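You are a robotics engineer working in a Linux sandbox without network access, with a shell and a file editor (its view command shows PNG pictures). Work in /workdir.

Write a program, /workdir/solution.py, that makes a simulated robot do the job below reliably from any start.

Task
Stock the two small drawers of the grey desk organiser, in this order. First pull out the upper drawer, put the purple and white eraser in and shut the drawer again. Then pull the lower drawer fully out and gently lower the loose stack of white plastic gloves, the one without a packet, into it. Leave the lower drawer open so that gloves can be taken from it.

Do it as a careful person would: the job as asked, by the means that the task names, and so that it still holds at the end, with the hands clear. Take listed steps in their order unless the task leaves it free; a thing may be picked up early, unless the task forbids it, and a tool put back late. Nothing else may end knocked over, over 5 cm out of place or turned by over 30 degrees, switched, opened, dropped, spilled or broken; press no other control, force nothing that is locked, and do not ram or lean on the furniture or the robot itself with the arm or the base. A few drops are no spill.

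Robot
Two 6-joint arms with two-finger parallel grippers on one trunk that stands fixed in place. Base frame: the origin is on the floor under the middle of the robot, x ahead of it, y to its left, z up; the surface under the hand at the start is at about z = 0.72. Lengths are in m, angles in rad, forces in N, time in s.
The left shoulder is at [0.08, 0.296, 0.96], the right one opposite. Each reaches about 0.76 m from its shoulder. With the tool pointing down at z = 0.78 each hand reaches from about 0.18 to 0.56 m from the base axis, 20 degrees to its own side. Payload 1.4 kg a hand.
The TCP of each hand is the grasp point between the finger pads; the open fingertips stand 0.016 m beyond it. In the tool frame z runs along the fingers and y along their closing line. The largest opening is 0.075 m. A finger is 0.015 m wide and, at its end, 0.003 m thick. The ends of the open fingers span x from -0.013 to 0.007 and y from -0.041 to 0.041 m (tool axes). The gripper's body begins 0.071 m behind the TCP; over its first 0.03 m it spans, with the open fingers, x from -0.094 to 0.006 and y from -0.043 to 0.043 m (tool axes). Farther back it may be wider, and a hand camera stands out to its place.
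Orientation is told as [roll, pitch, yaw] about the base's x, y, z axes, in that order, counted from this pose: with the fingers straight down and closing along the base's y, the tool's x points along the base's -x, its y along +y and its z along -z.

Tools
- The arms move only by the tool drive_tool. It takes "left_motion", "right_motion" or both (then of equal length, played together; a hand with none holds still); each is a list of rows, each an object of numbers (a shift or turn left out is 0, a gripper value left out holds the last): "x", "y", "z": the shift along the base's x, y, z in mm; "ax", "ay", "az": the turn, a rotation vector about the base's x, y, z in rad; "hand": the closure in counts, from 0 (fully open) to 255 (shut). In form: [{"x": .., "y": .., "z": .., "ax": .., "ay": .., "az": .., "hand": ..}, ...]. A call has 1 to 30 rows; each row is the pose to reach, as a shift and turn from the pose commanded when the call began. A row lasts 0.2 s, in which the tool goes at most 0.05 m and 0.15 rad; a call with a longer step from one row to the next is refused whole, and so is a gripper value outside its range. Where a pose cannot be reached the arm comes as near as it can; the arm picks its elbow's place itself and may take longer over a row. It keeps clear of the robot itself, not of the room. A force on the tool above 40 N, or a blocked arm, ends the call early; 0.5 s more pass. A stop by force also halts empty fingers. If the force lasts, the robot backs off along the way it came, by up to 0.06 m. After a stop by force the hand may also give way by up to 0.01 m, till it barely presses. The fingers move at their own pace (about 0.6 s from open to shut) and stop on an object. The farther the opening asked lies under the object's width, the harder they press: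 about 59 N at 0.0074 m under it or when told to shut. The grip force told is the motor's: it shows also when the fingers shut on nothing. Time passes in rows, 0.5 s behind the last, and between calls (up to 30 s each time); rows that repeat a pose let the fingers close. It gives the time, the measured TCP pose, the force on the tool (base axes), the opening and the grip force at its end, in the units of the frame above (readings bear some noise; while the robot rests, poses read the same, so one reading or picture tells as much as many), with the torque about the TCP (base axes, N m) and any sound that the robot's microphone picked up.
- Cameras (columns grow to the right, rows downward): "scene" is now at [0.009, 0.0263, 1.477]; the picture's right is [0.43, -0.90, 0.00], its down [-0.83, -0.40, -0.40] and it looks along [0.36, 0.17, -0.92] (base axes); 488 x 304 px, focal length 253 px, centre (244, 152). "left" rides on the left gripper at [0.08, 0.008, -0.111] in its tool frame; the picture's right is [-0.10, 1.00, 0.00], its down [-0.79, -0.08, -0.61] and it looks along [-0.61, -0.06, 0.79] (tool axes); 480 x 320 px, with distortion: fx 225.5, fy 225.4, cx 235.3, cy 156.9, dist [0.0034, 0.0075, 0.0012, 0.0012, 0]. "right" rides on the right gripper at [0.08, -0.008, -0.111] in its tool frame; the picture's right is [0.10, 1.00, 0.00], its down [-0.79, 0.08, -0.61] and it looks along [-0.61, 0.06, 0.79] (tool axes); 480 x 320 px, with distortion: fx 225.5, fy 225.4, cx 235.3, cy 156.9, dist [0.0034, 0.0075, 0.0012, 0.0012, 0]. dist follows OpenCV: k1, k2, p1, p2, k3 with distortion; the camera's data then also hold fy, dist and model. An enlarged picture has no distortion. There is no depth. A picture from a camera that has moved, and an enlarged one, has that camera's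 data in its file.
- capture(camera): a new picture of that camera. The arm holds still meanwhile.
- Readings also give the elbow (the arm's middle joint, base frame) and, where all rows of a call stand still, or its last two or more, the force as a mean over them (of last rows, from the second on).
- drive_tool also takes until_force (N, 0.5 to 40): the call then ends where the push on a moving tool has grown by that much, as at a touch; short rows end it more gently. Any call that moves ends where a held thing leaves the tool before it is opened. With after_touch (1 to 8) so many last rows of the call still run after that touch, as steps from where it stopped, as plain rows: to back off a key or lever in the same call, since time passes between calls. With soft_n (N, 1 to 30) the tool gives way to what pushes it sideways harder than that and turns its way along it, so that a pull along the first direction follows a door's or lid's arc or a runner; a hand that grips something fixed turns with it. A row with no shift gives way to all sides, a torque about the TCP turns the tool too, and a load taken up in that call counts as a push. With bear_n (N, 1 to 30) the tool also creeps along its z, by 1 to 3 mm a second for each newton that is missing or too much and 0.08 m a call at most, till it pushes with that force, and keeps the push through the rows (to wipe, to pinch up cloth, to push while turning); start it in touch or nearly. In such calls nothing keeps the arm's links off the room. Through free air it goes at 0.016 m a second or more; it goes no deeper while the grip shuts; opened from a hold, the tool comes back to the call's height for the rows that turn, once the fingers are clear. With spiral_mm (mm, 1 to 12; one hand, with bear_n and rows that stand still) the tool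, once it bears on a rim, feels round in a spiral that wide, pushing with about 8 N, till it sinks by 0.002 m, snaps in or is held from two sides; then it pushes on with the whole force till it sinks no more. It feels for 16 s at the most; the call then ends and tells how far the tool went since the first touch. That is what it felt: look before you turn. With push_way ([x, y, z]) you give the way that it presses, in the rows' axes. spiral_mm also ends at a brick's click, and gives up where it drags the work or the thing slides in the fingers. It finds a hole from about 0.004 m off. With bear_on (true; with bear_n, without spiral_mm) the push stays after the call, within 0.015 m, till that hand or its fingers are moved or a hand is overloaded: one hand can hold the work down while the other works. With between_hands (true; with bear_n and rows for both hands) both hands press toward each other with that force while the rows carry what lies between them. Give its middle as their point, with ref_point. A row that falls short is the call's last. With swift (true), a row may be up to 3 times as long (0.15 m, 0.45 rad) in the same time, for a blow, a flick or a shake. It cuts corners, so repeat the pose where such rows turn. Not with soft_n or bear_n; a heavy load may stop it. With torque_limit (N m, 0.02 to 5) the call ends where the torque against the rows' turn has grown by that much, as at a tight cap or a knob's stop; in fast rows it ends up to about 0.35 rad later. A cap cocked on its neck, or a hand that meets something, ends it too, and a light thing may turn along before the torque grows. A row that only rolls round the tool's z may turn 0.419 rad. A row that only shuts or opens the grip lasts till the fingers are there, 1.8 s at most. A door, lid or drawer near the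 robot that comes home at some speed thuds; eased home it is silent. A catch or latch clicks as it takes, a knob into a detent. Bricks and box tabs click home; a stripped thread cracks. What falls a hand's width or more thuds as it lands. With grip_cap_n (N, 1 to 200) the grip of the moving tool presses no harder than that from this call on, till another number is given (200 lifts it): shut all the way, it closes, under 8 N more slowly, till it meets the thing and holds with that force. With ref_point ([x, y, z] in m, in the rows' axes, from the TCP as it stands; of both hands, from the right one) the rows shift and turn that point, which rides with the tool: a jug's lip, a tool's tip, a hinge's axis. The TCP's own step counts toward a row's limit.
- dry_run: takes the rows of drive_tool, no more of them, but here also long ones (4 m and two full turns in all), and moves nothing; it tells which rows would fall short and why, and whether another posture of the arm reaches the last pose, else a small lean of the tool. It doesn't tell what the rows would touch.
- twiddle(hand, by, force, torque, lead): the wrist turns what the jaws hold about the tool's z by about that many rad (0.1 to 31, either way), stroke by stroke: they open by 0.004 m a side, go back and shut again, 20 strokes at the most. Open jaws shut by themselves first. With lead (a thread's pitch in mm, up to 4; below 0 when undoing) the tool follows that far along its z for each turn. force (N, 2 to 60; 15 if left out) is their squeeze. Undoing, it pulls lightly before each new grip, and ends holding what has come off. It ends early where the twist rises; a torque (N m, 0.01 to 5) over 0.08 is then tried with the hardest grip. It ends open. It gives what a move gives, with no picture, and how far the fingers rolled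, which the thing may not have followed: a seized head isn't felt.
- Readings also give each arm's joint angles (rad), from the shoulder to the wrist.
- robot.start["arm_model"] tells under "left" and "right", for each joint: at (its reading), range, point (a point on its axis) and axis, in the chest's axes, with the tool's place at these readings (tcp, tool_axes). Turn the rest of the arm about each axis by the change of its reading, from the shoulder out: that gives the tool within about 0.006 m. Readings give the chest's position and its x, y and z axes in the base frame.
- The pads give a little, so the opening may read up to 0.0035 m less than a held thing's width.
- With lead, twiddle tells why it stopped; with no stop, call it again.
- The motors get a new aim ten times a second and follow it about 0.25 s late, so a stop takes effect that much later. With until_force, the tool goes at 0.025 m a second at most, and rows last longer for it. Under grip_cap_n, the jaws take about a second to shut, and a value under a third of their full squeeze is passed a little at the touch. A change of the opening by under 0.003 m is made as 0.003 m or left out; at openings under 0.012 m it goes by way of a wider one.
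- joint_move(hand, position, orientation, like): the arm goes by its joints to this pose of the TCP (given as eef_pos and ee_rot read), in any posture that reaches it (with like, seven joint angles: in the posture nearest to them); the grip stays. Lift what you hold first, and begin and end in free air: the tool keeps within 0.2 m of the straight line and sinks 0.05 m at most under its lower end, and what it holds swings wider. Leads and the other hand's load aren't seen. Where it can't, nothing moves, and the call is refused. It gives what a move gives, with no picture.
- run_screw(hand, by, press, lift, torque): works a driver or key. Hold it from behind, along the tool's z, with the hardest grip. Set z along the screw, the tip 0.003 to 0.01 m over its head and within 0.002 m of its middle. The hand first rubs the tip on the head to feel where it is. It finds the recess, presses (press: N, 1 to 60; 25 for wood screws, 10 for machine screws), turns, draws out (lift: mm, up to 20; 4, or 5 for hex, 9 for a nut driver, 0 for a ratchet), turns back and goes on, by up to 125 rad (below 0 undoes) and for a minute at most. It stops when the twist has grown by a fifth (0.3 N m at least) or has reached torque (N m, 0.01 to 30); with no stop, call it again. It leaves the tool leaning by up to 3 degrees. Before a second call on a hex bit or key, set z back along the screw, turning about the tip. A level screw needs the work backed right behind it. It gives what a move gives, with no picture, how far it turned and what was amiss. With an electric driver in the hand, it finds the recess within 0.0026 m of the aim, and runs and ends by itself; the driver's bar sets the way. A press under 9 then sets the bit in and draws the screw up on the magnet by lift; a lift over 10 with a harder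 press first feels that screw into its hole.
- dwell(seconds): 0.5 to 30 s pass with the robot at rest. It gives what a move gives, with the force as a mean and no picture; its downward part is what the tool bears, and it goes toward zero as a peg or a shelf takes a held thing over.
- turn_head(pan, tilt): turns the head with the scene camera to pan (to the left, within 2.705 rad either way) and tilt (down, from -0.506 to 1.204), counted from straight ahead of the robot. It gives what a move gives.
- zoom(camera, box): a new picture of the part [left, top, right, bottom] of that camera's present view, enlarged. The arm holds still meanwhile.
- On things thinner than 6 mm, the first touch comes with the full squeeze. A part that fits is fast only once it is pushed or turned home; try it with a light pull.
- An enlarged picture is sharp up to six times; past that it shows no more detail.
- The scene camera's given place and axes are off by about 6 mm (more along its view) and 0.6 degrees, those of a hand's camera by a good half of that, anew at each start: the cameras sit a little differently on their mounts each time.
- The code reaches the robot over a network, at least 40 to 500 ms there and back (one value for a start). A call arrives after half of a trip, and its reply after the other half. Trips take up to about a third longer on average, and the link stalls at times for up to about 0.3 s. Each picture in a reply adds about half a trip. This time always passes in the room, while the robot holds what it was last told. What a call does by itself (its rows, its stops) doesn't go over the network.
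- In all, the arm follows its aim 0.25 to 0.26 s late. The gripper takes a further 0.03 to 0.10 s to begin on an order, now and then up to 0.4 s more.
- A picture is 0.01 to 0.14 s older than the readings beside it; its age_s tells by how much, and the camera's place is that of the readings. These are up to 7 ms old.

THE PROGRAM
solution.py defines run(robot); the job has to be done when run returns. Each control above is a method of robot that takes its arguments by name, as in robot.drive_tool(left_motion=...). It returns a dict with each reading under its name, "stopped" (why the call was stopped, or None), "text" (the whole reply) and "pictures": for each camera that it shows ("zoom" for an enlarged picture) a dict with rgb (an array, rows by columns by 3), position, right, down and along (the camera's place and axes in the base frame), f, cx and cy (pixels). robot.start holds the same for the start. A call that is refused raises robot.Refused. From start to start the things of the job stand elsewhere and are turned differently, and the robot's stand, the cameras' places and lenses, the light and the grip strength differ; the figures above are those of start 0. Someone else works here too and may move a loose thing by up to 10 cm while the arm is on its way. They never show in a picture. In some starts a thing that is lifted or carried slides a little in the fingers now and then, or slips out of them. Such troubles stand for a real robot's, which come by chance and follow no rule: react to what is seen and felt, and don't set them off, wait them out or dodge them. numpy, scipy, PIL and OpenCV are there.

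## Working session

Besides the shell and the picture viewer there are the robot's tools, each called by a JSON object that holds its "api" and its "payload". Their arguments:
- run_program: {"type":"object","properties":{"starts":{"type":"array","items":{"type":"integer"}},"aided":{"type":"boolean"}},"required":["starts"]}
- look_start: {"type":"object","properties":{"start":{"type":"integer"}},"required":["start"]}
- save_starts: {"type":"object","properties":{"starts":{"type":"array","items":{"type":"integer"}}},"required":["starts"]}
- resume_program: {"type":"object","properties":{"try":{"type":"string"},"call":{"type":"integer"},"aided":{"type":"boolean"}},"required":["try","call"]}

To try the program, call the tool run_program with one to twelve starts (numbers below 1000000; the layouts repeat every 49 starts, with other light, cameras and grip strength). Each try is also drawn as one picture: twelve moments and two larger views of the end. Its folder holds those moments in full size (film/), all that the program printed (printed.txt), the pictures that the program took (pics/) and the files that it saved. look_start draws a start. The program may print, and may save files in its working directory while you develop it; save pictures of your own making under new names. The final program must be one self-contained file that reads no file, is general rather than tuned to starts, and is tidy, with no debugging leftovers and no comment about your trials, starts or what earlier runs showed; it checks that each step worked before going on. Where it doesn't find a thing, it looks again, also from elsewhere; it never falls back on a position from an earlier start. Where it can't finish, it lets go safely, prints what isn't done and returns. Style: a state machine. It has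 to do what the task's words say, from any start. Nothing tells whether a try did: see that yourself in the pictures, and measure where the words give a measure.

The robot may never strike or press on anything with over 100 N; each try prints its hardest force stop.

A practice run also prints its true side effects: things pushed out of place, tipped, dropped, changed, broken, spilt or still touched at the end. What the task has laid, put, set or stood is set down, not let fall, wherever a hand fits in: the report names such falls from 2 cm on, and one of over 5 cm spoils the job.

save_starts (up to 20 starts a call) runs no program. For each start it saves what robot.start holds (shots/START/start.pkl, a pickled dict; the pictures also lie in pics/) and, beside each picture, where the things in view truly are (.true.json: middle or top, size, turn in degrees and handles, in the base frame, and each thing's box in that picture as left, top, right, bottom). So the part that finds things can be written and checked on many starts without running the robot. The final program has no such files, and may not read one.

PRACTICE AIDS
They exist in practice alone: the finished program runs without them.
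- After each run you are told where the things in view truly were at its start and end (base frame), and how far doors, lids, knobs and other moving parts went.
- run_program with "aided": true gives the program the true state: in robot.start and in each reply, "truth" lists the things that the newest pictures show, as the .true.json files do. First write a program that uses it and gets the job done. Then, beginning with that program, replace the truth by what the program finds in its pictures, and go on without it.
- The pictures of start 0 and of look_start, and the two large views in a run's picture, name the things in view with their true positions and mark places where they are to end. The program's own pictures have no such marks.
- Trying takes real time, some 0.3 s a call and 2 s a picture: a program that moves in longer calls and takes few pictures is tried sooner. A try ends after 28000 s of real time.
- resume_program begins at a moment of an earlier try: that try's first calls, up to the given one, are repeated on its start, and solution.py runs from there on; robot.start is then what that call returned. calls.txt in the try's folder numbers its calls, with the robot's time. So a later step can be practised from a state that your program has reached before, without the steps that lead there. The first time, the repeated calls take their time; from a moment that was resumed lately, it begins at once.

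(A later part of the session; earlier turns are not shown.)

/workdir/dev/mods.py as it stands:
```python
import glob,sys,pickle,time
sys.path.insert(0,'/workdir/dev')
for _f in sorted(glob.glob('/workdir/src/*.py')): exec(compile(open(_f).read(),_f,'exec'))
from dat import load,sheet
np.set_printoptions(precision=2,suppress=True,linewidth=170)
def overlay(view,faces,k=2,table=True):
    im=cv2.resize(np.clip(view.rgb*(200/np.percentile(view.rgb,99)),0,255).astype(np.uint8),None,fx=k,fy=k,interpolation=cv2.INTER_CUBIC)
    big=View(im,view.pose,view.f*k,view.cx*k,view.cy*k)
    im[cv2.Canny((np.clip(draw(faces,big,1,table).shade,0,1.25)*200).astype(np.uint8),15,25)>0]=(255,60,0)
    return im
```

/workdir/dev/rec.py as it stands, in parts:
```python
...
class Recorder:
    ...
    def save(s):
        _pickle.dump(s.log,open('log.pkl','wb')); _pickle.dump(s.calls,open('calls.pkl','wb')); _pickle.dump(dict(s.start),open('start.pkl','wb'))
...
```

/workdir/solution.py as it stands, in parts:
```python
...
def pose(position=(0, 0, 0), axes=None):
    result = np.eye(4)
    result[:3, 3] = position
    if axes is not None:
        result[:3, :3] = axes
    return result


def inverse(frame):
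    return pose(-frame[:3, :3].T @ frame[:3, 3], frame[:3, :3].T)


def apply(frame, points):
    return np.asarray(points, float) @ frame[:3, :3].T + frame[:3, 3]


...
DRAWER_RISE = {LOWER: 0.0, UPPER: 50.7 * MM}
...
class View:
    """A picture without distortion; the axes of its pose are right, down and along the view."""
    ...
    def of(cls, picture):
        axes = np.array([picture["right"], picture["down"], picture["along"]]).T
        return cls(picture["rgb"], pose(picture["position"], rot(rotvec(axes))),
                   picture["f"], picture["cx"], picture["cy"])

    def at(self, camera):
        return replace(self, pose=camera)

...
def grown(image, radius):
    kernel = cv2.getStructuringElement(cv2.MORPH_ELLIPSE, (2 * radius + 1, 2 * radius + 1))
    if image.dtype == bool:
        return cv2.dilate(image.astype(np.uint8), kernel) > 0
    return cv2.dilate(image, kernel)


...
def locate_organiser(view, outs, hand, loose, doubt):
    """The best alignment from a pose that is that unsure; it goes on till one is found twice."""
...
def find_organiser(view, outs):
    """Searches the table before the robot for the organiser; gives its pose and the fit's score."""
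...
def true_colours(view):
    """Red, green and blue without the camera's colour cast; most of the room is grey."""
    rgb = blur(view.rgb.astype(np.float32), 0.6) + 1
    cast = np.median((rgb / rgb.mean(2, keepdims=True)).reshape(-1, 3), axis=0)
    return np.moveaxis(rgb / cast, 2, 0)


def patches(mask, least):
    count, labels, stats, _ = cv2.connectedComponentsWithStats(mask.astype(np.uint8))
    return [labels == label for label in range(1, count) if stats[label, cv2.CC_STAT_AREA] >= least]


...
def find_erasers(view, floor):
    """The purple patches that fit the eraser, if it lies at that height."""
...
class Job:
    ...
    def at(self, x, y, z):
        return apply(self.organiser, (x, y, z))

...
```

```bash
cd /workdir; cat src/g_job.py
```

```text
# ---------------------------------------------------------------------------------------------
# The job
# ---------------------------------------------------------------------------------------------

UPPER_OUT = 135 * MM            # how far the upper drawer is drawn for the eraser
SHUT_WITHIN = 2 * MM
OPEN_WITHIN = 6 * MM
TRAVEL_Z = TABLE_Z + 150 * MM   # fingertips clear of the organiser
GLOVES_HANG = 110 * MM          # how far the stack hangs down from its middle
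STACK_THICKNESS = 7.5 * MM      # between the fingers, with all its layers
LIP_OPENING = 15 * MM
LIP_GRIP, ERASER_GRIP, GLOVES_GRIP, GLOVES_PRESS = 20, 25, 30, 14      # N

# Parts of the hand camera's picture: round the fingertips, and round a drawer's front.
FINGERS_BOX, FRONT_BOX = (120, 60, 360, 220), (75, 0, 405, 220)

RIGHT_REST = pose((0.27, -0.29, 1.03), TOOL_DOWN)
LEFT_REST = pose((0.21, 0.56, 1.02), from_above(55 * DEG, 12 * DEG))
# Where the left hand waits and how the head is turned for a look over the table.
LOOKOUTS = [(LEFT_REST, 0.35, 1.0), (pose((0.3, 0.12, 1.0), from_above(20 * DEG, 10 * DEG)), 0.8, 1.1)]
# The parts of the table that the head's camera enlarges: x, y and half their size.
TABLE_PARTS = [(0.52, 0.2, 0.27), (0.35, 0.45, 0.2), (0.6, 0.45, 0.2), (0.42, -0.05, 0.25)]
# Where the hand's camera searches, in the organiser's frame: x, y and the way it faces.
SEARCH_PLACES = [(-0.22, 0.2, -40), (-0.1, 0.2, 0), (-0.22, 0.3, 30), (-0.27, -0.05, -40)]


class State(Enum):
    """Each state is carried out by the method of Job that bears its name."""
    PREPARE = "making room"
    SURVEY = "looking over the table"
    CHOOSE = "choosing the next step"
    OPEN_UPPER = "pulling out the upper drawer"
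    FETCH_ERASER = "picking up the eraser"
    DRAG_ERASER = "drawing the eraser nearer"
    MOVE_ERASER = "moving the eraser clear of the organiser"
    STOW_ERASER = "putting the eraser in"
    SHUT_UPPER = "shutting the upper drawer"
    OPEN_LOWER = "pulling out the lower drawer"
    FETCH_GLOVES = "picking up the gloves"
    STOW_GLOVES = "lowering the gloves in"
    CHECK_GLOVES = "checking the gloves"
    RETAKE_GLOVES = "taking the gloves up again"
    RECOVER = "backing off"
    DONE = "done"


# How often a state may be entered; each pull at a drawer shifts the light organiser a little.
MOST_VISITS = {**dict.fromkeys(State, 12), State.CHOOSE: 80, State.RECOVER: 30,
               State.OPEN_UPPER: 6, State.OPEN_LOWER: 5, State.RETAKE_GLOVES: 4}


def square(centre, half):
    return np.asarray(centre) + np.array(list(product((-half, half), (-half, half), (0,))))


class Job:
    def __init__(self, robot):
        self.robot = robot
        self.arm, self.other_arm = Arm(robot, "left"), Arm(robot, "right")
        self.visits = Counter()
        self.organiser = None
        self.outs = {UPPER: 0.0, LOWER: 0.0}
        self.unsure = set()         # drawers that may have moved since they were measured
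        self.eye_measured = False
        self.eraser = self.gloves = self.grasp = None
        self.sheets, self.packets = [], []
        self.eraser_lowered = self.eraser_in = False
        self.gloves_taken = self.gloves_lowered = self.gloves_in = False

    def run(self):
        state = State.PREPARE
        while state is not State.DONE:
            self.visits[state] += 1
            if self.visits[state] > MOST_VISITS[state]:
                self.give_up()
                return
            try:
                state = getattr(self, state.name.lower())()
            except (Trouble, self.robot.Refused) as trouble:
                print(f"Trouble while {state.value}: {trouble}.")
                state = State.RECOVER
        print("Done: the eraser is in the shut upper drawer and the gloves are in the open lower one.")

    # --- Seeing ------------------------------------------------------------------------------

    def at(self, x, y, z):
        return apply(self.organiser, (x, y, z))

    def floor_of(self, drawer):
        return DRAWER_RISE[drawer] + DRAWER_FLOOR_Z

    def planner(self, outs=None):
        return Planner(self.arm, self.organiser, outs or self.outs)

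    def hand_in_view(self):
        return placed(hand_faces(self.arm.opening, self.grasp is not None), inverse(self.arm.eye))

    def sight(self, view, loose=()):
        """Learns from a picture of the organiser where the hand is and how far drawers are out."""
        local = view.at(inverse(self.organiser) @ view.pose)
        fit = locate_organiser(local, self.outs, self.hand_in_view(), loose, self.arm.doubt)
        tool = self.organiser @ fit.camera @ inverse(self.arm.eye)
        credible = (12 if fit.score > FAIR_FIT else 4) * self.arm.doubt
        if fit.score < POOR_FIT or self.arm.distance_to(tool) > credible:
            raise Trouble("the organiser isn't seen as expected")
        self.arm.correct(tool)
        self.outs = dict(fit.outs)
        return view.at(tool @ self.arm.eye)

    def table_in(self, view, by_hand):
        """The part of a view that shows the table, or what lies on it."""
        local = view.at(inverse(self.organiser) @ view.pose)
        faces = organiser_faces(self.outs) + (placed(self.hand_in_view(), local.pose) if by_hand else [])
        hidden = grown(draw(faces, local, 1).part != TABLE, 3)
        if not by_hand:
            hidden |= self.arm.hides(view) | self.other_arm.hides(view)
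        return ~hidden

    def in_upper_drawer(self, eraser):
        x, y, z = apply(inverse(self.organiser), eraser.pose[:3, 3])
        return -self.outs[UPPER] < x < 20 * MM and abs(y) < DRAWER_INNER_Y and z > DRAWER_RISE[UPPER]

    def erasers_in(self, view):
        """What looks like the eraser, in the upper drawer or on the table; the likeliest comes first."""
        found = [eraser for eraser in find_erasers(view, TABLE_Z + self.floor_of(UPPER))
                 if self.in_upper_drawer(eraser)] + find_erasers(view, TABLE_Z)
        return sorted((eraser for eraser in found if eraser.misfit < 3), key=lambda eraser: eraser.misfit)

    def eraser_in_view(self, view):
        return next(iter(self.erasers_in(view)), None)

    def gloves_in_view(self, view, by_hand):
        """The white thing on the table that is most like the gloves; the packet bears print."""
        sheets = find_sheets(view, self.table_in(view, by_hand), 25e-4)
        if not by_hand:
            self.sheets += sheets
            self.packets += [sheet.centre for sheet in sheets if sheet.printed > 0.03 and sheet.area > 100e-4]
        plain = [sheet for sheet in sheets if sheet.printed < 0.01 and sheet.cut < 0.6
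                 and np.ptp(sheet.points, axis=0).max() < 0.35
                 and all(norm(sheet.centre - packet) > 0.13 for packet in self.packets)]
        return max(plain, key=lambda sheet: sheet.area * (1 - sheet.cut), default=None)

    def place_organiser(self, view):
        """Finds the organiser from the head; gives the move that fits the head's views to its known place."""
        found, score = find_organiser(view, self.outs)
        if score < POOR_FIT:
            return np.eye(4)
        if self.organiser is None or (score > FAIR_FIT
                                      and norm(found[:3, 3] - self.organiser[:3, 3]) > 35 * MM):
            self.organiser = found
            self.arm.forget_flaws()
        return self.organiser @ inverse(found)

    def look_from_head(self, pan, tilt):
        """Finds the organiser and then, beside it, the thing that is to go in next."""
        def enlarge(x, y, half):
            box = whole.box_round(square((x, y, TABLE_Z), half))
            return View.of(self.robot.zoom(camera="scene", box=box)["pictures"]["zoom"])

        def corrected(view):
            return view.at(correction @ view.pose)

        self.robot.turn_head(pan=pan, tilt=tilt)
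        whole = View.of(self.robot.capture(camera="scene")["pictures"]["scene"])
        first = enlarge(*TABLE_PARTS[0])
        correction = self.place_organiser(first)
        if self.organiser is None:
            return
        for part in TABLE_PARTS:
            view = corrected(first if part is TABLE_PARTS[0] else enlarge(*part))
            self.gloves = self.gloves or self.gloves_in_view(view, by_hand=False)
            for likely in [] if self.eraser_in else self.erasers_in(view)[:3]:
                if self.eraser is None:
                    self.eraser = self.eraser_in_view(corrected(enlarge(*likely.pose[:2, 3], 0.07)))
            if self.next_thing():
                return

    def look_from_hand(self, x, y, yaw):
        self.hover(self.at(x, y, 0.2), (5, 15, 25), MAX_OPENING, yaw * DEG)
        view = self.arm.look()
        if self.eraser_in:
            self.gloves = self.gloves_in_view(view, by_hand=True)
        else:
            self.eraser = self.eraser_in_view(view)

    def next_thing(self):
        return self.gloves if self.eraser_in else self.eraser

    def view_drawers(self):
        """Looks at the whole of both drawers from above and before them, and measures them."""
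        self.hover(self.at(-0.19, 0, 0.17), (20, 30, 10), MAX_OPENING)
        corners = list(product((-0.2, 0.05), (-0.13, 0.1), (0, 0.11)))
        view = self.arm.look(self.arm.box_round(apply(self.organiser, corners)))
        local = view.at(inverse(self.organiser) @ view.pose)
        for drawer in self.unsure:
            self.outs = max((align_organiser(local, {**self.outs, drawer: out}, self.hand_in_view(), [drawer],
                                             ROUGH_TO_FINE[:2]) for out in np.linspace(0, STROKE, 11)),
                            key=lambda fit: fit.score).outs
        upper = self.outs[UPPER]
        view = self.sight(view, [UPPER, LOWER])
        if UPPER not in self.unsure and abs(self.outs[UPPER] - upper) < 10 * MM:
            self.outs[UPPER] = upper    # it was measured better from the front
        self.unsure.clear()
        return view

    def measure_eye(self):
        """Finds how the hand's camera truly sits, from the open fingers against the light."""
        for x, tilt in ((-0.15, 35), (-0.12, 45)):
            self.hover(self.at(x, 0, 0.215), [tilt], MAX_OPENING)
            fit = align_fingers(self.arm.look(FINGERS_BOX).at(self.arm.mount), self.arm.opening)
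            if fit.score > 0.75:
                self.arm.eye = fit.camera
                self.sight(self.arm.look((60, 0, 420, 240)))
                self.eye_measured = True
                return
        raise Trouble("the fingers aren't seen clearly")

    # --- Moving ------------------------------------------------------------------------------

    def travel(self, target, opening=None, step=30 * MM):
        """Goes to the target straight if that is clear, else over the organiser."""
        start = self.arm.tool
        if self.organiser is not None and not self.way_is_clear(start, target):
            above = [shifted(tool, Z * max(0, TRAVEL_Z - apply(tool, TIP)[2])) for tool in (start, target)]
            if opening is not None and self.arm.distance_to(above[0]) > 5 * MM:
                self.arm.go(above[0], step=step)
            self.arm.go(*above, target, opening=opening, step=step)
        else:
            self.arm.go(target, opening=opening, step=step)

    def way_is_clear(self, start, target):
        way = self.arm.line(start, target, 15 * MM)
        return (min(lowest(tool, MAX_OPENING) for tool in way) > TABLE_Z + 35 * MM
                and self.planner().clear(way, MAX_OPENING, (50 if self.grasp else 22) * MM))

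    def hover(self, point, tilts, opening=None, yaw=0.0):
        """Brings the fingertips to the point, from above, at the first of the tilts in reach."""
        tools = [tip_at(point, from_above(heading(self.organiser) + yaw, tilt * DEG)) for tilt in tilts]
        self.travel(next(filter(self.arm.reaches, tools), tools[0]), opening)

    def advance(self, point, step=3 * MM):
        """Takes the fingertips to the point without turning the hand."""
        self.arm.shift(point - self.arm.tip, step)

    def face_drawer(self, drawer, height, opening, goal):
        """Brings the fingertips close before a drawer's front, at that height on it."""
        def spot(out, gap):
            return self.at(-out - gap, 0, DRAWER_RISE[drawer] + height)

        flat, steep = (from_the_front(heading(self.organiser), pitch * DEG) for pitch in (26, 30))
        ends = [spot(min(self.outs[drawer], goal), 0), spot(self.outs[drawer], 50 * MM), spot(goal, 30 * MM)]
        axes = flat if self.arm.reaches(*(tip_at(end, flat) for end in ends), margin=0.04) else steep
        loose = [drawer] if self.outs[drawer] > SHUT_WITHIN else []
        self.travel(tip_at(spot(self.outs[drawer], 50 * MM), axes), opening)
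        self.sight(self.arm.look(FRONT_BOX), loose)
        self.arm.go(tip_at(spot(self.outs[drawer], 27 * MM), axes), step=6 * MM)
        self.sight(self.arm.look(FRONT_BOX), loose)
        self.advance(spot(self.outs[drawer], 14 * MM))

    def slide(self, drawer, travel):
        """Moves the drawer that is held or touched that far outward, and measures where it got."""
        self.unsure.add(drawer)
        before = self.arm.tip
        self.arm.shift(self.organiser[:3, 0] * -travel, 8 * MM)
        self.outs[drawer] = min(STROKE, self.outs[drawer] + (before - self.arm.tip) @ self.organiser[:3, 0])
        self.sight(self.arm.look(FRONT_BOX), [drawer])
        self.unsure.remove(drawer)

    def leave_drawer(self, drawer):
        self.unsure.add(drawer)
        self.arm.shift(-30 * MM * self.arm.tool[:3, 2], 8 * MM)
        self.sight(self.arm.look(FRONT_BOX), [drawer])
        self.unsure.remove(drawer)

    def pull(self, drawer, goal):
        """Pinches the lip of a drawer and draws it out."""
        height = LIP_Z + 1.5 * MM
        self.face_drawer(drawer, height, LIP_OPENING, goal)
        reach = LIP_OPENING / 2 * -self.arm.tool[2, 2]
        self.advance(self.at(-self.outs[drawer] - reach - 0.5 * MM, 0, DRAWER_RISE[drawer] + height))
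        if not 2 * MM < self.arm.grip(LIP_GRIP) < 8 * MM:
            raise Trouble("the fingers missed the lip")
        self.sight(self.arm.look(FRONT_BOX))
        for _ in range(3):
            if self.outs[drawer] < goal - 3.5 * MM:
                self.slide(drawer, min(75 * MM, goal - self.outs[drawer]) + 5 * MM)
            if self.arm.opening < 1.5 * MM:
                self.unsure.add(drawer)
                raise Trouble("the lip slipped from the fingers")
        self.arm.release(LIP_OPENING)
        self.leave_drawer(drawer)

    def plan_grasp(self):
        """The best grasp of the eraser as the drawers stand, or None."""
        planner = self.planner()
        return planner.grasp(self.eraser, 14 * MM, limit=12) or planner.grasp(self.eraser, 8 * MM)

    def plan_set_down(self, spots, outs):
        """The tool's pose that sets the eraser down on the first of the spots that will do, or None."""
        planner = self.planner(outs)
        tools = (planner.set_down(self.eraser, self.grasp, spots, margin) for margin in (11 * MM, 6 * MM))
        return next((tool for tool in tools if tool is not None), None)

    def let_go(self, opening):
        self.arm.release(opening)
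        self.grasp = None

    # --- States ------------------------------------------------------------------------------

    def prepare(self):
        self.other_arm.go(RIGHT_REST)
        return State.SURVEY

    def survey(self):
        """Looks for the next thing from the head and, where that fails, from the hand."""
        self.eraser, self.gloves, self.sheets = None, None, []
        for rest, pan, tilt in LOOKOUTS:
            if not self.next_thing():
                self.travel(rest)
                self.look_from_head(pan, tilt)
        if self.organiser is None:
            raise Trouble("the organiser isn't found")
        if not self.eye_measured:
            self.measure_eye()
        for place in SEARCH_PLACES:
            if not self.next_thing():
                self.look_from_hand(*place)
        return State.CHOOSE

    def upper_is_open(self):
        return self.outs[UPPER] > UPPER_OUT - 12 * MM

    def choose(self):
        upper_is_shut = self.outs[UPPER] < SHUT_WITHIN
        if not self.eraser_in:
            return self.choose_for_eraser(upper_is_shut)
        if not upper_is_shut:
            return State.SHUT_UPPER
        if self.outs[LOWER] < STROKE - OPEN_WITHIN:
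            return State.OPEN_LOWER
        if not self.gloves_in:
            return State.SURVEY if self.gloves is None else State.FETCH_GLOVES
        self.travel(LEFT_REST)
        return State.DONE

    def choose_for_eraser(self, upper_is_shut):
        """The drawer is opened first, unless it would then hide the eraser or bar the way to it."""
        if self.eraser is None:
            self.eraser_in = self.eraser_lowered    # let go in the drawer, and nowhere on the table
            return State.SURVEY if upper_is_shut else State.SHUT_UPPER
        if self.upper_is_open():
            if self.plan_grasp():
                return State.FETCH_ERASER
            self.eraser_in = self.in_upper_drawer(self.eraser)
            return State.SHUT_UPPER
        if self.in_upper_drawer(self.eraser) or self.planner({**self.outs, UPPER: STROKE}).grasp(
                self.eraser, 14 * MM, limit=16):
            return State.OPEN_UPPER
        return State.FETCH_ERASER if upper_is_shut else State.SHUT_UPPER

    def open_upper(self):
        self.pull(UPPER, UPPER_OUT)
        return State.CHOOSE

    def approach_eraser(self, grasp):
        """Comes down to the eraser, aiming anew by two looks; gives the tool's pose on it."""
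        tool = grasp.tool
        self.travel(lookout(tool), max(grasp.opening, 40 * MM))
        for half, height in ((0.14, 28 * MM), (0.07, 7 * MM)):
            expected = self.eraser.pose
            box = self.arm.box_round(square(expected[:3, 3], half))
            self.eraser = self.eraser_in_view(self.arm.look(box))
            if self.eraser is None:
                raise Trouble("the eraser is no longer where it was")
            shift = self.eraser.pose[:3, 3] - expected[:3, 3]
            turn = (heading(self.eraser.pose) - heading(expected) + np.pi / 2) % np.pi - np.pi / 2
            if norm(shift) > 16 * MM or abs(turn) > 12 * DEG:
                self.arm.go(lookout(tool))
                return None
            tool = flat_pose(*self.eraser.pose[:3, 3], turn) @ pose(-expected[:3, 3]) @ tool
            self.arm.go(shifted(tool, height * Z), step=height / 2, opening=grasp.opening)
        self.arm.touch_down()
        return tool

    def fetch_eraser(self):
        grasp = self.plan_grasp()
        if grasp is None:
            return State.DRAG_ERASER
        tool = self.approach_eraser(grasp)
        if tool is None:
            return State.CHOOSE
        width = self.arm.grip(ERASER_GRIP)
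        sections = [section for section in ERASER_SECTIONS if abs(section[0] - width) < 3.5 * MM]
        if not sections:
            raise Trouble("the fingers missed the eraser")
        self.eraser = self.eraser._replace(width=sections[0][0], height=sections[0][1])
        self.grasp, self.eraser_lowered = grasp._replace(tool=tool), False
        self.arm.shift(30 * MM * Z, 10 * MM)
        return self.carry_on()

    def drag_eraser(self):
        """Where the fingers can't get round the eraser, their tips draw it into the open."""
        drag = self.free_spots()[0] - self.eraser.pose[:3, 3]
        drag *= min(1, 120 * MM / norm(drag))
        planner = self.planner()
        grasp = planner.touch(self.eraser, drag, 10 * MM) or planner.touch(self.eraser, drag, 3 * MM)
        if grasp is None:
            raise Trouble("the eraser lies out of reach")
        if self.approach_eraser(grasp) is None:
            return State.CHOOSE
        start = shifted(self.arm.tool, -4 * MM * Z)
        self.arm.go(start, shifted(start, drag), step=6 * MM)
        self.arm.shift(60 * MM * Z, 15 * MM)
        return State.SURVEY

    def free_spots(self):
        """Places on the table beside the drawers' way that are clear of the gloves and the packet."""
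        spots = [self.at(x, y, 0) for y in (0.17, 0.22, 0.12) for x in (-0.2, -0.14, -0.26)]
        return sorted(spots, key=lambda spot: any(np.linalg.norm(sheet.points - spot, axis=1).min() < 70 * MM
                                                  for sheet in self.sheets))

    def carry_on(self):
        if self.eraser_in:
            return State.STOW_GLOVES
        return State.STOW_ERASER if self.upper_is_open() else State.MOVE_ERASER

    def move_eraser(self):
        tool = self.plan_set_down(self.free_spots(), {**self.outs, UPPER: STROKE})
        if tool is None:
            raise Trouble("there is no room to set the eraser down")
        self.travel(shifted(tool, 40 * MM * Z), step=20 * MM)
        self.arm.go(shifted(tool, 10 * MM * Z), step=10 * MM)
        self.arm.touch_down()
        self.let_go(self.eraser.width + 12 * MM)
        self.arm.shift(60 * MM * Z, 15 * MM)
        return State.SURVEY

    def stow_eraser(self):
        spots = [self.at(share * -self.outs[UPPER], 0, self.floor_of(UPPER)) for share in (0.55, 0.61, 0.48)]
        tool = self.plan_set_down(spots, self.outs)
        if tool is None:
            return State.MOVE_ERASER
        self.travel(shifted(tool, 75 * MM * Z), step=20 * MM)
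        self.sight(self.arm.look())
        if not self.arm.reaches(tool):
            return State.STOW_ERASER
        self.arm.go(shifted(tool, 25 * MM * Z), step=10 * MM)
        self.advance(apply(tool, TIP) + 2 * MM * Z, 4 * MM)
        self.let_go(self.eraser.width + 12 * MM)
        self.eraser_lowered = True
        self.arm.shift(75 * MM * Z, 15 * MM)
        seen = self.eraser_in_view(self.arm.look())
        if seen is None or not self.in_upper_drawer(seen):
            raise Trouble("the eraser isn't seen in the drawer")
        self.eraser_in = True
        return State.CHOOSE

    def shut_upper(self):
        """Pushes the drawer home with the shut fingers, the last of the way slowly."""
        height = LIP_Z - 18 * MM
        self.face_drawer(UPPER, height, 0.0, 0.0)
        self.advance(self.at(-self.outs[UPPER] - 2 * MM, 0, DRAWER_RISE[UPPER] + height))
        if self.outs[UPPER] > 30 * MM:
            self.slide(UPPER, 16 * MM - self.outs[UPPER])
        self.unsure.add(UPPER)
        self.advance(self.at(1.5 * MM, 0, DRAWER_RISE[UPPER] + height), 0.8 * MM)
        self.outs[UPPER] = 0.0
        self.leave_drawer(UPPER)
        return State.CHOOSE if self.eraser_in else State.SURVEY

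    def open_lower(self):
        self.pull(LOWER, STROKE)
        self.view_drawers()
        return State.CHOOSE

    def fetch_gloves(self):
        """Presses the open fingers on the stack, so that they gather all its layers."""
        for _ in range(3):
            self.hover(self.gloves.centre + (-70 * MM, 0, 130 * MM), (20, 28, 10, 36), MAX_OPENING)
            self.gloves = self.gloves_in_view(self.arm.look(), by_hand=True)
            if self.gloves is None:
                raise Trouble("the gloves are no longer where they were")
            if self.gloves.cut < 0.1:
                break
        grasp = self.planner().pinch(self.gloves.centre, self.gloves.yaw, (MAX_OPENING, 55 * MM), 8 * MM)
        if grasp is None:
            raise Trouble("the gloves lie out of reach")
        self.arm.go(lookout(grasp.tool), shifted(grasp.tool, 18 * MM * Z),
                    step=15 * MM, opening=grasp.opening)
        view = self.arm.look()
        table = self.table_in(view, by_hand=True)
        pixels = view.project(self.gloves.points)
        columns, rows = pixels[view.shows(pixels)].astype(int).T
        if white_on(view, table)[rows, columns].sum() < 0.7 * table[rows, columns].sum():
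            raise Trouble("the gloves are no longer where they were")
        self.arm.touch_down()
        with self.arm.pressing(GLOVES_PRESS):
            self.arm.grip(GLOVES_GRIP)
        return self.hold_gloves(grasp)

    def retake_gloves(self):
        """Takes the gloves by their folds in the drawer or, failing that, off its floor."""
        spot = self.at(-0.5 * self.outs[LOWER], 0, self.floor_of(LOWER))
        grasp = self.planner().pinch(spot, heading(self.organiser), (45 * MM, 35 * MM), 6 * MM)
        if grasp is None:
            raise Trouble("the hand doesn't fit into the drawer")
        self.travel(shifted(grasp.tool, 70 * MM * Z), grasp.opening)
        self.arm.go(shifted(grasp.tool, 8 * MM * Z), step=8 * MM)
        if self.visits[State.RETAKE_GLOVES] > 1:
            self.arm.touch_down()
        self.arm.grip(GLOVES_GRIP)
        return self.hold_gloves(grasp._replace(offset=50 * MM))

    def hold_gloves(self, grasp):
        """A stack that is held by its top layers alone unfolds, and hangs down farther."""
        if self.arm.opening < 2 * MM:
            raise Trouble("the fingers missed the gloves")
        self.grasp = grasp._replace(offset=max(grasp.offset, 70 * MM * (self.arm.opening < STACK_THICKNESS)))
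        self.gloves_taken, self.gloves_lowered = True, False
        return State.STOW_GLOVES

    def stow_gloves(self):
        carry_z = TABLE_Z + DRAWER_RIM_Z + GLOVES_HANG + self.grasp.offset + 40 * MM
        self.arm.shift((carry_z - self.arm.tip[2]) * Z, 15 * MM)
        if self.arm.opening < 1.5 * MM:
            raise Trouble("the gloves slipped from the fingers")
        spot = self.at(-0.45 * self.outs[LOWER], 0, self.floor_of(LOWER) + 15 * MM)
        ways = [[tip_at(point, from_above(heading(self.organiser), tilt * DEG))
                 for point in (np.r_[spot[:2], carry_z], spot)] for tilt in (22, 28, 34)]
        above, inside = next((way for way in ways if self.arm.reaches(*way)), ways[-1])
        self.arm.go(above, step=15 * MM)
        self.arm.go(inside, step=7 * MM)
        self.let_go(30 * MM)
        self.gloves_lowered = True
        self.arm.shift(100 * MM * Z, 10 * MM)
        return State.CHECK_GLOVES

    def check_gloves(self):
        """The gloves' folds have to show in the drawer and nowhere round it; fallen ones are laid in anew."""
        view = self.view_drawers()
        inside, round_it = folds_at_lower_drawer(view.at(inverse(self.organiser) @ view.pose), self.outs,
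                                                 self.hand_in_view())
        if inside < 0.08:
            return State.SURVEY
        self.gloves_in = self.gloves_lowered and round_it < 0.003
        return State.CHOOSE if self.gloves_in else State.RETAKE_GLOVES

    def recover(self):
        """Goes on with a thing that is still held; else frees the fingers and looks round anew."""
        self.arm.note(self.robot.dwell(seconds=0.5))
        if self.grasp and self.arm.opening > (1.5 * MM if self.eraser_in else 7 * MM):
            return self.carry_on()
        self.grasp = None
        self.back_off()
        if self.gloves_taken:
            return State.CHECK_GLOVES
        if self.unsure:
            self.view_drawers()
        return State.SURVEY

    def back_off(self):
        level = -self.arm.tool[2, 2] < np.cos(46 * DEG)
        self.arm.release(max(self.arm.opening, LIP_OPENING if level else 34 * MM))
        if self.arm.tip[2] < TRAVEL_Z - 20 * MM:
            with suppress(Trouble):
                self.arm.shift(-25 * MM * self.arm.tool[:3, 2] if level else 40 * MM * Z, 10 * MM)

    def give_up(self):
        """Puts a held thing back where it was taken, draws the hand away and tells what is left."""
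        with suppress(Trouble, self.robot.Refused):
            if self.grasp:
                self.travel(shifted(self.grasp.tool, 60 * MM * Z), step=15 * MM)
                self.arm.go(shifted(self.grasp.tool, 10 * MM * Z), step=8 * MM)
                self.arm.touch_down()
            self.back_off()
            self.travel(LEFT_REST)
        steps = {"the eraser is not in the upper drawer": self.eraser_in,
                 "the upper drawer is not shut": self.outs[UPPER] < SHUT_WITHIN,
                 "the lower drawer is not fully out": self.outs[LOWER] > STROKE - OPEN_WITHIN,
                 "the gloves are not wholly in the lower drawer": self.gloves_in}
        left = [step for step, done in steps.items() if not done] or ["the hand is not drawn back"]
        print(f"Not done: {'; '.join(left)}.")


def run(robot):
    Job(robot).run()
```

```bash
cd /workdir; python3 -c "
from PIL import Image
ims=[Image.open(f'runs/028_start6006/pics/{n}_zoom.png').convert('RGB') for n in ('073','079','086','087')]
ims=[i.resize((720,int(720*i.height/i.width))) for i in ims]
H=max(i.height for i in ims)
o=Image.new('RGB',(1440,2*H))
for k,i in enumerate(ims): o.paste(i,((k%2)*720,(k//2)*H))
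o.save('tmp/a.png'); print(o.size)
"; grep -n "def find_erasers" -B2 -A75 src/d_find.py
```

```text
(1440, 960)
99-
100-
101:def find_erasers(view, floor):
102-    """The purple patches that fit the eraser, if it lies at that height."""
103-    red, green, blue = true_colours(view)
104-    level = green + 0.08 * np.percentile(green, 98) + 3
105-    purple = (blue - green > 0.15 * level) & (red - green > 0.04 * level)
106-    core = (blue - green > 0.28 * level) & (red - green > 0.12 * level) & (blue - green < 4 * (red - green))
107-    found = []
108-    for patch in patches(grown(purple, 2), 40):
109-        patch &= purple
110-        if (patch & core).sum() < max(8, 0.25 * patch.sum()):
111-            continue
112-        patch &= blue - green > 0.4 * np.percentile((blue - green)[patch], 70)
113-        middle = view.at_height(pixels_of(patch).mean(0), floor)
114-        area = patch.sum() * (norm(middle - view.pose[:3, 3]) / view.f) ** 2
115-        cut = patch[[0, -1]].any() or patch[:, [0, -1]].any()
116-        if 200 * MM ** 2 < area < 2500 * MM ** 2 and not cut:
117-            found.append(fit_eraser(view, patch, floor))
118-    return found
119-
120-
121-def white_on(view, table):
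122-    """Where something white is seen in the part of the view that should show the table."""
123-    _, green, blue = true_colours(view)
124-    dark = np.percentile(green[table], 20) if table.any() else 0
125-    bright = green > max(1.6 * dark, dark + 0.35 * (np.percentile(green, 99) - dark))
126-    return grown(~grown(~(table & bright & (blur(blue - 0.92 * green, 1.5) > 0)), 1), 1)
127-
128-
129-def find_sheets(view, table, least):
130-    """The white things of at least that area, as they would lie if flat on the table."""
131-    _, green, blue = true_colours(view)
132-    hidden = ~table
133-    hidden[[0, -1]] = hidden[:, [0, -1]] = True
134-    found = []
135-    for patch in patches(white_on(view, table), 30):
136-        points = view.at_height(pixels_of(patch), TABLE_Z + 4 * MM)
137-        areas = apply(inverse(view.pose), points)[:, 2] ** 3 / view.f ** 2 / (view.pose[2, 3] - TABLE_Z)
138-        if areas.sum() < least:
139-            continue
140-        tint = (blue[patch] - green[patch]) / green[patch]
141-        yaw = cv2.minAreaRect((points[:, :2] / MM).astype(np.float32))[2] * DEG
142-        outline = patch & grown(~patch | hidden, 1)
143-        found.append(Sheet(np.average(points, 0, areas), (yaw + np.pi / 4) % (np.pi / 2) - np.pi / 4,
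144-                           float(areas.sum()), points, np.mean(grown(hidden, 2)[outline]),
145-                           np.mean(tint > np.median(tint) + 0.08)))
146-    return found
147-
148-
149-def folds_at_lower_drawer(view, outs, hand):
150-    """Edges that the organiser doesn't have: their share of the drawer's inside and of a band round it."""
151-    drawing = draw(organiser_faces(outs) + placed(hand, view.pose), view)
152-    plain = ~grown((drawn_edges(drawing, 1.2) ** 2).sum(2) > 0.1, 2) & ~grown(drawing.part == HAND, 8)
153-    steepness = np.linalg.norm(slope(blur(light_level(view), 1.5)), axis=2)[plain]
154-    x, y, _ = view.at_height(pixels_of(plain), DRAWER_RIM_Z).T
155-    beyond = np.maximum(np.abs(y) - DRAWER_INNER_Y, -outs[LOWER] - x)
156-    inside = (beyond < 0) & (drawing.part[plain] == LOWER)
157-    band = (2 * MM < beyond) & (beyond < 45 * MM) & (x < 0)
158-    return [np.sum(steepness[part] > least) / max(part.sum(), 500)
159-            for part, least in ((inside, 0.04), (band, 0.06))]
160-
```

View /workdir/tmp/a.png

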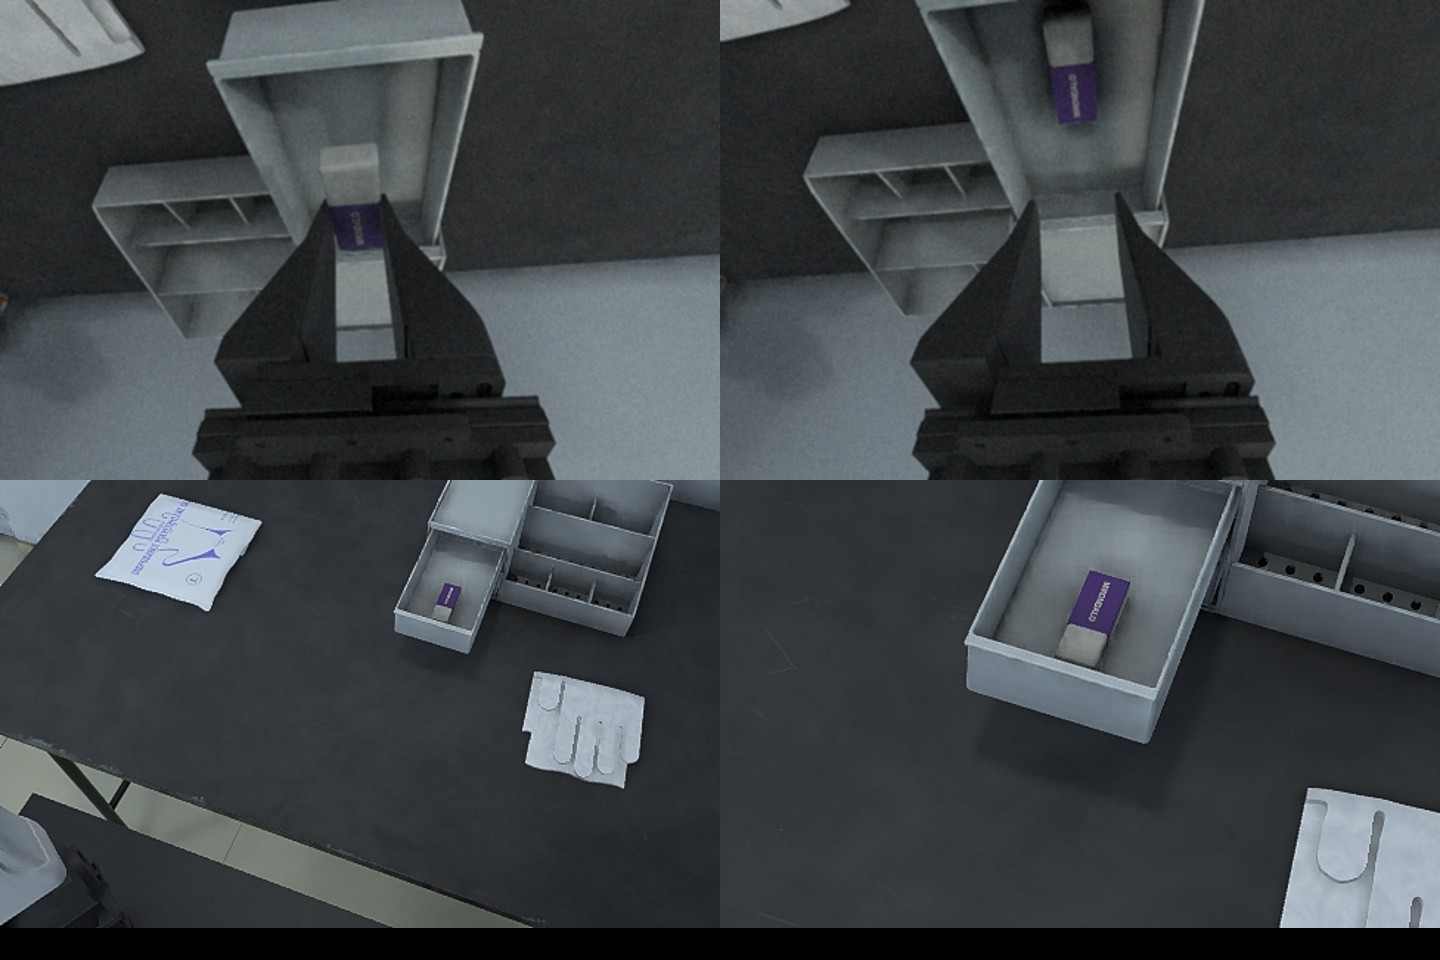

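```bash
cd /workdir; sed -n 55,100p src/d_find.py; cat runs/028_start6006/pics/079_zoom.json; grep -n "class View" -A25 src/*.py | head -60; grep -n "def look" -A14 src/e_arm.py
```

```text
    return np.argwhere(patch)[:, ::-1] + 0.5


def sleeve_corners(frame, width, height, camera):
    """The corners of the least and of the most that shows of the sleeve; a side seen askew may not."""
    eye = apply(inverse(frame), camera)
    shown = np.clip(4 * (abs(eye[1]) - width / 2) / norm(eye) - 1, 0, 1)
    least = [(-width / 2, height), (width / 2, height), (np.sign(eye[1]) * width / 2, height * (1 - shown))]
    most = list(product((-width / 2, width / 2), (0, height)))
    return [apply(frame, [(x, y, z) for x in (-SLEEVE_LENGTH / 2, SLEEVE_LENGTH / 2) for y, z in section])
            for section in (least, most)]


def fit_eraser(view, patch, floor):
    """Lays the sleeve's outline on a purple patch; the camera may be a little higher than it seems."""
    angles = np.arange(32) * np.pi / 16
    ways = np.array([np.cos(angles), np.sin(angles)])
    pixels, camera = pixels_of(patch), view.pose[:3, 3]
    outline = (pixels @ ways).max(0) + 0.3
    plan = view.at_height(pixels, floor + 10 * MM)[:, :2]
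    axis = np.linalg.eigh(np.cov(plan.T))[1][:, 1]
    scale = norm(camera - (*plan.mean(0), floor)) / view.f
    noise = 0.4 * MM + 0.5 * scale

    def misfits(guess, width, height):
        x, y, lift, yaw = guess
        least, most = ((view.project(corners) @ ways).max(0) for corners in
                       sleeve_corners(flat_pose(x, y, floor - lift, yaw), width, height, camera))
        gaps = (np.clip(outline, least, most) - outline) * scale
        return np.r_[gaps / noise / 2, lift / (4 * MM)]

    fits = [(least_squares(misfits, [*plan.mean(0), 0, np.arctan2(axis[1], axis[0]) + turn], args=section,
                           x_scale=[MM, MM, MM, 0.03], max_nfev=25), section)
            for section in ERASER_SECTIONS for turn in (0, np.pi / 2)]
    fit, (width, height) = min(fits, key=lambda item: item[0].cost + 3 * (item[1][0] < item[1][1]))
    x, y, lift, yaw = fit.x

    def brightness(end):
        spot = (end * (SLEEVE_LENGTH / 2 + SLEEVE_OFFSET), 0, height)
        pixel = view.project(apply(flat_pose(x, y, floor - lift, yaw), spot))
        return cv2.getRectSubPix(view.rgb, (3, 3), tuple(map(float, pixel - 0.5))).mean()

    frame = flat_pose(x, y, floor, yaw) @ pose(X * SLEEVE_OFFSET * max((1, -1), key=brightness))
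    return Eraser(frame, width, height, float(np.sqrt(np.mean(fit.fun ** 2)) * 2))


{"position": [0.4658, 0.1589, 0.9405], "right": [0.1762, 0.9795, 0.0976], "down": [0.5628, -0.1816, 0.8064], "along": [0.8076, -0.0872, -0.5832], "f": 226.2, "cx": 236.3, "cy": 157.3, "age_s": 0.043}src/c_vision.py:6:class View:
src/c_vision.py-7-    """A picture without distortion; the axes of its pose are right, down and along the view."""
src/c_vision.py-8-    rgb: np.ndarray
src/c_vision.py-9-    pose: np.ndarray
src/c_vision.py-10-    f: float
src/c_vision.py-11-    cx: float
src/c_vision.py-12-    cy: float
src/c_vision.py-13-
src/c_vision.py-14-    @classmethod
src/c_vision.py-15-    def of(cls, picture):
src/c_vision.py-16-        axes = np.array([picture["right"], picture["down"], picture["along"]]).T
src/c_vision.py-17-        return cls(picture["rgb"], pose(picture["position"], rot(rotvec(axes))),
src/c_vision.py-18-                   picture["f"], picture["cx"], picture["cy"])
src/c_vision.py-19-
src/c_vision.py-20-    def at(self, camera):
src/c_vision.py-21-        return replace(self, pose=camera)
src/c_vision.py-22-
src/c_vision.py-23-    def scaled(self, factor):
src/c_vision.py-24-        rgb = cv2.resize(self.rgb, None, fx=factor, fy=factor, interpolation=cv2.INTER_AREA)
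src/c_vision.py-25-        return View(rgb, self.pose, self.f * factor, self.cx * factor, self.cy * factor)
src/c_vision.py-26-
src/c_vision.py-27-    def project(self, points):
src/c_vision.py-28-        local = apply(inverse(self.pose), points)
src/c_vision.py-29-        return local[..., :2] / np.maximum(local[..., 2:], MM) * self.f + (self.cx, self.cy)
src/c_vision.py-30-
src/c_vision.py-31-    def rays(self, pixels):
167:    def look(self, box=None):
168-        """A picture from the hand's camera, with the camera's true pose as far as it is known."""
169-        box = box or (0, 0, *self.lens.rgb.shape[1::-1])
170-        view = View.of(self.robot.zoom(camera=self.side, box=list(box))["pictures"]["zoom"])
171-        angles = self.chain.solve(view.pose @ inverse(self.mount), self.angles, margin=-1)[0]
172-        self.lead = np.clip(self.lead + self.angles - angles, -self.PLAY, self.PLAY)
173-        self.angles = angles
174-        return view.at(self.tool @ self.eye)
175-
176-    def box_round(self, points):
177-        return self.lens.at(self.tool @ self.eye).box_round(points)
178-
179-    def send(self, changes, opening=None, **options):
180-        """One call of the drive."""
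181-        rows = [dict(zip(("x", "y", "z", "ax", "ay", "az"), map(float, np.r_[change[:3] / MM, change[3:]])))
```

```bash
cd /workdir; cat > tmp/chk6006.py <<'EOF'
import json, sys, numpy as np
from PIL import Image
sys.path.insert(0,'/workdir')
import solution as S
def load(n):
    d=json.load(open(f'runs/028_start6006/pics/{n}_zoom.json'))
    d['rgb']=np.array(Image.open(f'runs/028_start6006/pics/{n}_zoom.png').convert('RGB'))
    return S.View.of(d)
outs={S.UPPER:0.137,S.LOWER:0.0}
org,score=S.find_organiser(load('086'),outs)
print('organiser',org[:3,3].round(4),score)
floor=S.TABLE_Z+S.DRAWER_RISE[S.UPPER]+S.DRAWER_FLOOR_Z
for n in ('086','087','079'):
    v=load(n)
    for e in S.find_erasers(v,floor):
        print(n,'raw',S.apply(S.inverse(org),e.pose[:3,3]).round(4),e.width,e.height,round(e.misfit,2))
v=load('079')
local=v.at(S.inverse(org)@v.pose)
fit=S.locate_organiser(local,outs,[],[S.UPPER],0.015)
print('fit',fit.score,fit.outs,fit.camera[:3,3],local.pose[:3,3])
v=v.at(org@fit.camera)
for e in S.find_erasers(v,floor):
    print('079 fitted',S.apply(S.inverse(org),e.pose[:3,3]).round(4),e.width,e.height,round(e.misfit,2))
red, green, blue = S.true_colours(v)
level = green + 0.08 * np.percentile(green, 98) + 3
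purple = (blue - green > 0.15 * level) & (red - green > 0.04 * level)
core = (blue - green > 0.28 * level) & (red - green > 0.12 * level) & (blue - green < 4 * (red - green))
for patch in S.patches(S.grown(purple,2),40):
    patch&=purple
    ij=np.argwhere(patch)
    print(patch.sum(),(patch&core).sum(),ij.min(0),ij.max(0))
o=v.rgb.copy(); o[purple]=(0,255,0); o[core]=(255,0,0)
Image.fromarray(np.hstack([v.rgb[:120,170:300],o[:120,170:300]])).resize((1300,600),0).save('tmp/a.png')
EOF
python3 tmp/chk6006.py; rm -rf __pycache__
```

```text
organiser [0.6718 0.1412 0.72  ] 0.5788317549207855
086 raw [-0.0861 -0.      0.0587] 0.021500000000000002 0.012 0.33
087 raw [-0.0869  0.0007  0.0587] 0.021500000000000002 0.012 0.22
079 raw [-0.088   0.0143  0.0587] 0.021500000000000002 0.012 2.22
fit 0.3589199736451541 {4: 0.11401397119650018, 5: 0.0} [-0.20007753  0.00373178  0.22375825] [-0.2060906   0.01613333  0.2205    ]
079 fitted [-0.0821 -0.0005  0.0587] 0.021500000000000002 0.012 0.31
1065 905 [ 42 218] [ 82 251]
```

```bash
cd /workdir; cat dev/build.sh; cat dev/rec.py; cat dev/main.py; cat dev/sum.sh; cat dev/last.py | head -60
```

```text
#!/bin/bash
# build.sh [tail files...]
cd /workdir; cat src/*.py "$@" > solution.py; python3 -c "import ast;ast.parse(open('solution.py').read())" && wc -l solution.py
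import pickle as _pickle, traceback as _tb
np.set_printoptions(precision=1, suppress=True, linewidth=200)
class Recorder:
    def __init__(s, robot):
        s._r=robot; s.start=robot.start; s.Refused=robot.Refused; s.log=[]; s.last=robot.start; s.n=0; s.truth=robot.start.get('truth'); s.label=''; s.calls=[]; s.note=print
    def __getattr__(s, name):
        f=getattr(s._r,name)
        def call(**kw):
            r=f(**kw); s.n+=1
            s.calls.append((name,kw,{a:b for a,b in r.items() if a not in('pictures','truth','text')}))
            if r.get('truth'): s.truth=r['truth']
            if 'left_eef_pos' in r: s.last=r
            for k,p in (r.get('pictures') or {}).items():
                s.log.append(dict(tag='%d%s'%(s.n,s.label),pic=p,camera=kw.get('camera'),state={a:b for a,b in s.last.items() if a not in('pictures','truth','arm_model')},truth=r.get('truth')))
            extra={k:v for k,v in r.items() if not k.startswith(('left_','right_','chest','head','text','truth','pictures','time','stopped','taken','stops so far','left joints allow','right joints allow')) and 'has an f' not in k}
            if (extra or r.get('stopped')) and name!='dry_run': s.note('  call',s.n,name,r.get('stopped'),str(extra)[:200])
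            return r
        return call
    def thing(s,name):
        for t in s.truth or []:
            if t['name'].startswith(name): return t
    def save(s):
        _pickle.dump(s.log,open('log.pkl','wb')); _pickle.dump(s.calls,open('calls.pkl','wb')); _pickle.dump(dict(s.start),open('start.pkl','wb'))
def run(robot):
    rec=Recorder(robot)
    try: main(rec)
    except Exception: print(_tb.format_exc()[-900:])
    finally: rec.save()
import os,time as _time
def main(robot):
    global locate_organiser
    job=Job(robot); F=open('trace.txt','w')
    def note(*a): print(*a,file=F,flush=True)
    robot.note=note
    def tipO(): return (apply(inverse(job.organiser),job.arm.tip)/MM) if job.organiser is not None else None
    for st in State:
        n=st.name.lower()
        if hasattr(job,n):
            def wrap(f=getattr(job,n),n=n):
                def g():
                    robot.label=' '+n
                    if n!='choose': note('==',n,'call',robot.n,'t',robot.last['time'])
                    try: return f()
                    except Exception as e: note('!!',repr(e)); raise
                return g
            setattr(job,n,wrap())
    lo=locate_organiser
    def fit(view,outs,hand,loose,doubt):
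        t0=_time.process_time(); f=lo(view,outs,hand,loose,doubt); t=job.organiser@f.camera@inverse(job.arm.eye); d=between(job.arm.tool,t)
        robot.log[-1].update(fit=f._replace(outs=dict(f.outs))._asdict(),eye=job.arm.eye,guess=view.pose,outs0=dict(outs),loose=loose,opening=job.arm.opening,holding=job.grasp is not None,doubt=doubt)
        u,l=robot.thing('upper org'),robot.thing('lower org')
        note(robot.n,'fit %.2f'%f.score,'corr',np.round((apply(t,TIP)-job.arm.tip)/MM),'%.1f°'%(norm(d[3:])/DEG),'tip',apply(f.camera@inverse(job.arm.eye),TIP)/MM,'outs',np.array([f.outs[UPPER],f.outs[LOWER]])/MM,*([u.get('now'),l.get('now')] if u and l else []),'%.1fs'%(_time.process_time()-t0))
        return f
    locate_organiser=fit
    ei=job.erasers_in
    def er(view,*a):
        r=ei(view,*a); robot.log[-1].update(view=view.pose,erasers=[x._asdict() for x in r],O=job.organiser,outs=dict(job.outs))
        note(robot.n,'erasers',[(list(np.round(apply(inverse(job.organiser),x.pose[:3,3])/MM).astype(int).tolist()),round(heading(x.pose)/DEG),round(x.width/MM),'mis %.1f'%(x.misfit)) for x in r]); return r
    job.erasers_in=er
    gi=job.gloves_in_view
    def gl(view,by_hand):
        r=gi(view,by_hand); robot.log[-1].update(view=view.pose,O=job.organiser,outs=dict(job.outs),eye=job.arm.eye,opening=job.arm.opening)
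        note(robot.n,'gloves',r and (np.round(apply(inverse(job.organiser),r.centre)/MM).tolist(),round(r.yaw/DEG),'a %d cut %.2f'%(r.area*1e4,r.cut))); return r
    job.gloves_in_view=gl
    global folds_at_lower_drawer, find_sheets
    fs=find_sheets
    def find_sheets(*a):
        r=fs(*a); note(robot.n,'  sheets',[((apply(inverse(job.organiser),x.centre)[:2]/MM).round().astype(int).tolist(),'a%d c%.2f p%.3f'%(x.area*1e4,x.cut,x.printed)) for x in r]); return r
    fo=folds_at_lower_drawer
    def folds_at_lower_drawer(*a):
        r=fo(*a); note(robot.n,'folds %.3f %.3f'%tuple(r)); return r
    for n in ('grip','touch_down','release'):
        def wrap(f=getattr(job.arm,n),n=n):
            def g(*a):
                t=tipO(); r=f(*a); note(robot.n,n,t,'->',tipO(),'w %.1f'%(job.arm.opening/MM),'tilt %d'%(np.arccos(-job.arm.tool[2,2])/DEG)); return r
            return g
        setattr(job.arm,n,wrap())
    if 'tweak' in globals(): tweak(job,robot,note)
    job.run()
#!/bin/bash
# one line per start: states, troubles, sounds, folds, lowest fit
for d in $(ls -d /workdir/runs/$1_start* | sort -t t -k3 -n); do python3 - $d <<'PY'
import sys,re
d=sys.argv[1]; T=open(d+'/trace.txt').read().splitlines(); out=[]
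ab=dict(prepare='',survey='S',open_upper='OU',fetch_eraser='FE',move_eraser='ME',stow_eraser='SE',shut_upper='SU',open_lower='OL',fetch_gloves='FG',stow_gloves='SG',check_gloves='CG',retake_gloves='RG',recover='R',drag_eraser='DE')
fits=[]
for l in T:
    w=l.split()
    if l.startswith('=='): out.append(ab.get(w[1],w[1]))
    elif l.startswith('!!'): out.append('!'+re.sub(r"Trouble\(|the |['\")]",'',l[3:])[-40:].replace(' ','_'))
    elif 'heard' in l: out.append('<'+l.split("heard': '")[1].split("'")[0]+'>')
    elif ' folds ' in l: out.append('(%s/%s)'%(w[2][:4],w[3][:5]))
    elif len(w)>1 and w[1]=='grip': out.append('w'+w[-3])
    elif len(w)>1 and w[1]=='fit': fits.append(float(w[2]))
print(d.split('start')[1],' '.join(out),'fit>=%.2f'%min(fits or [0]))
PY
done
import sys,glob; sys.path.insert(0,'/workdir/dev')
from mods import *
ims=[];lab=[]
for d in sorted(glob.glob(f'/workdir/runs/{sys.argv[1]}_start*'),key=lambda s:int(s.split('start')[1])):
    L=pickle.load(open(d+'/log.pkl','rb'))
    for e in [e for e in L if 'check' in e['tag']] or L[-1:]:
        r=e['pic']['rgb'][30:290,130:390]; ims.append(np.clip(r*(230/np.percentile(r,99.5)),0,255)); lab.append(d.split('start')[1]+':'+e['tag'][:9])
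sheet(ims,'/workdir/tmp/a.png',6,0.9,lab)
```

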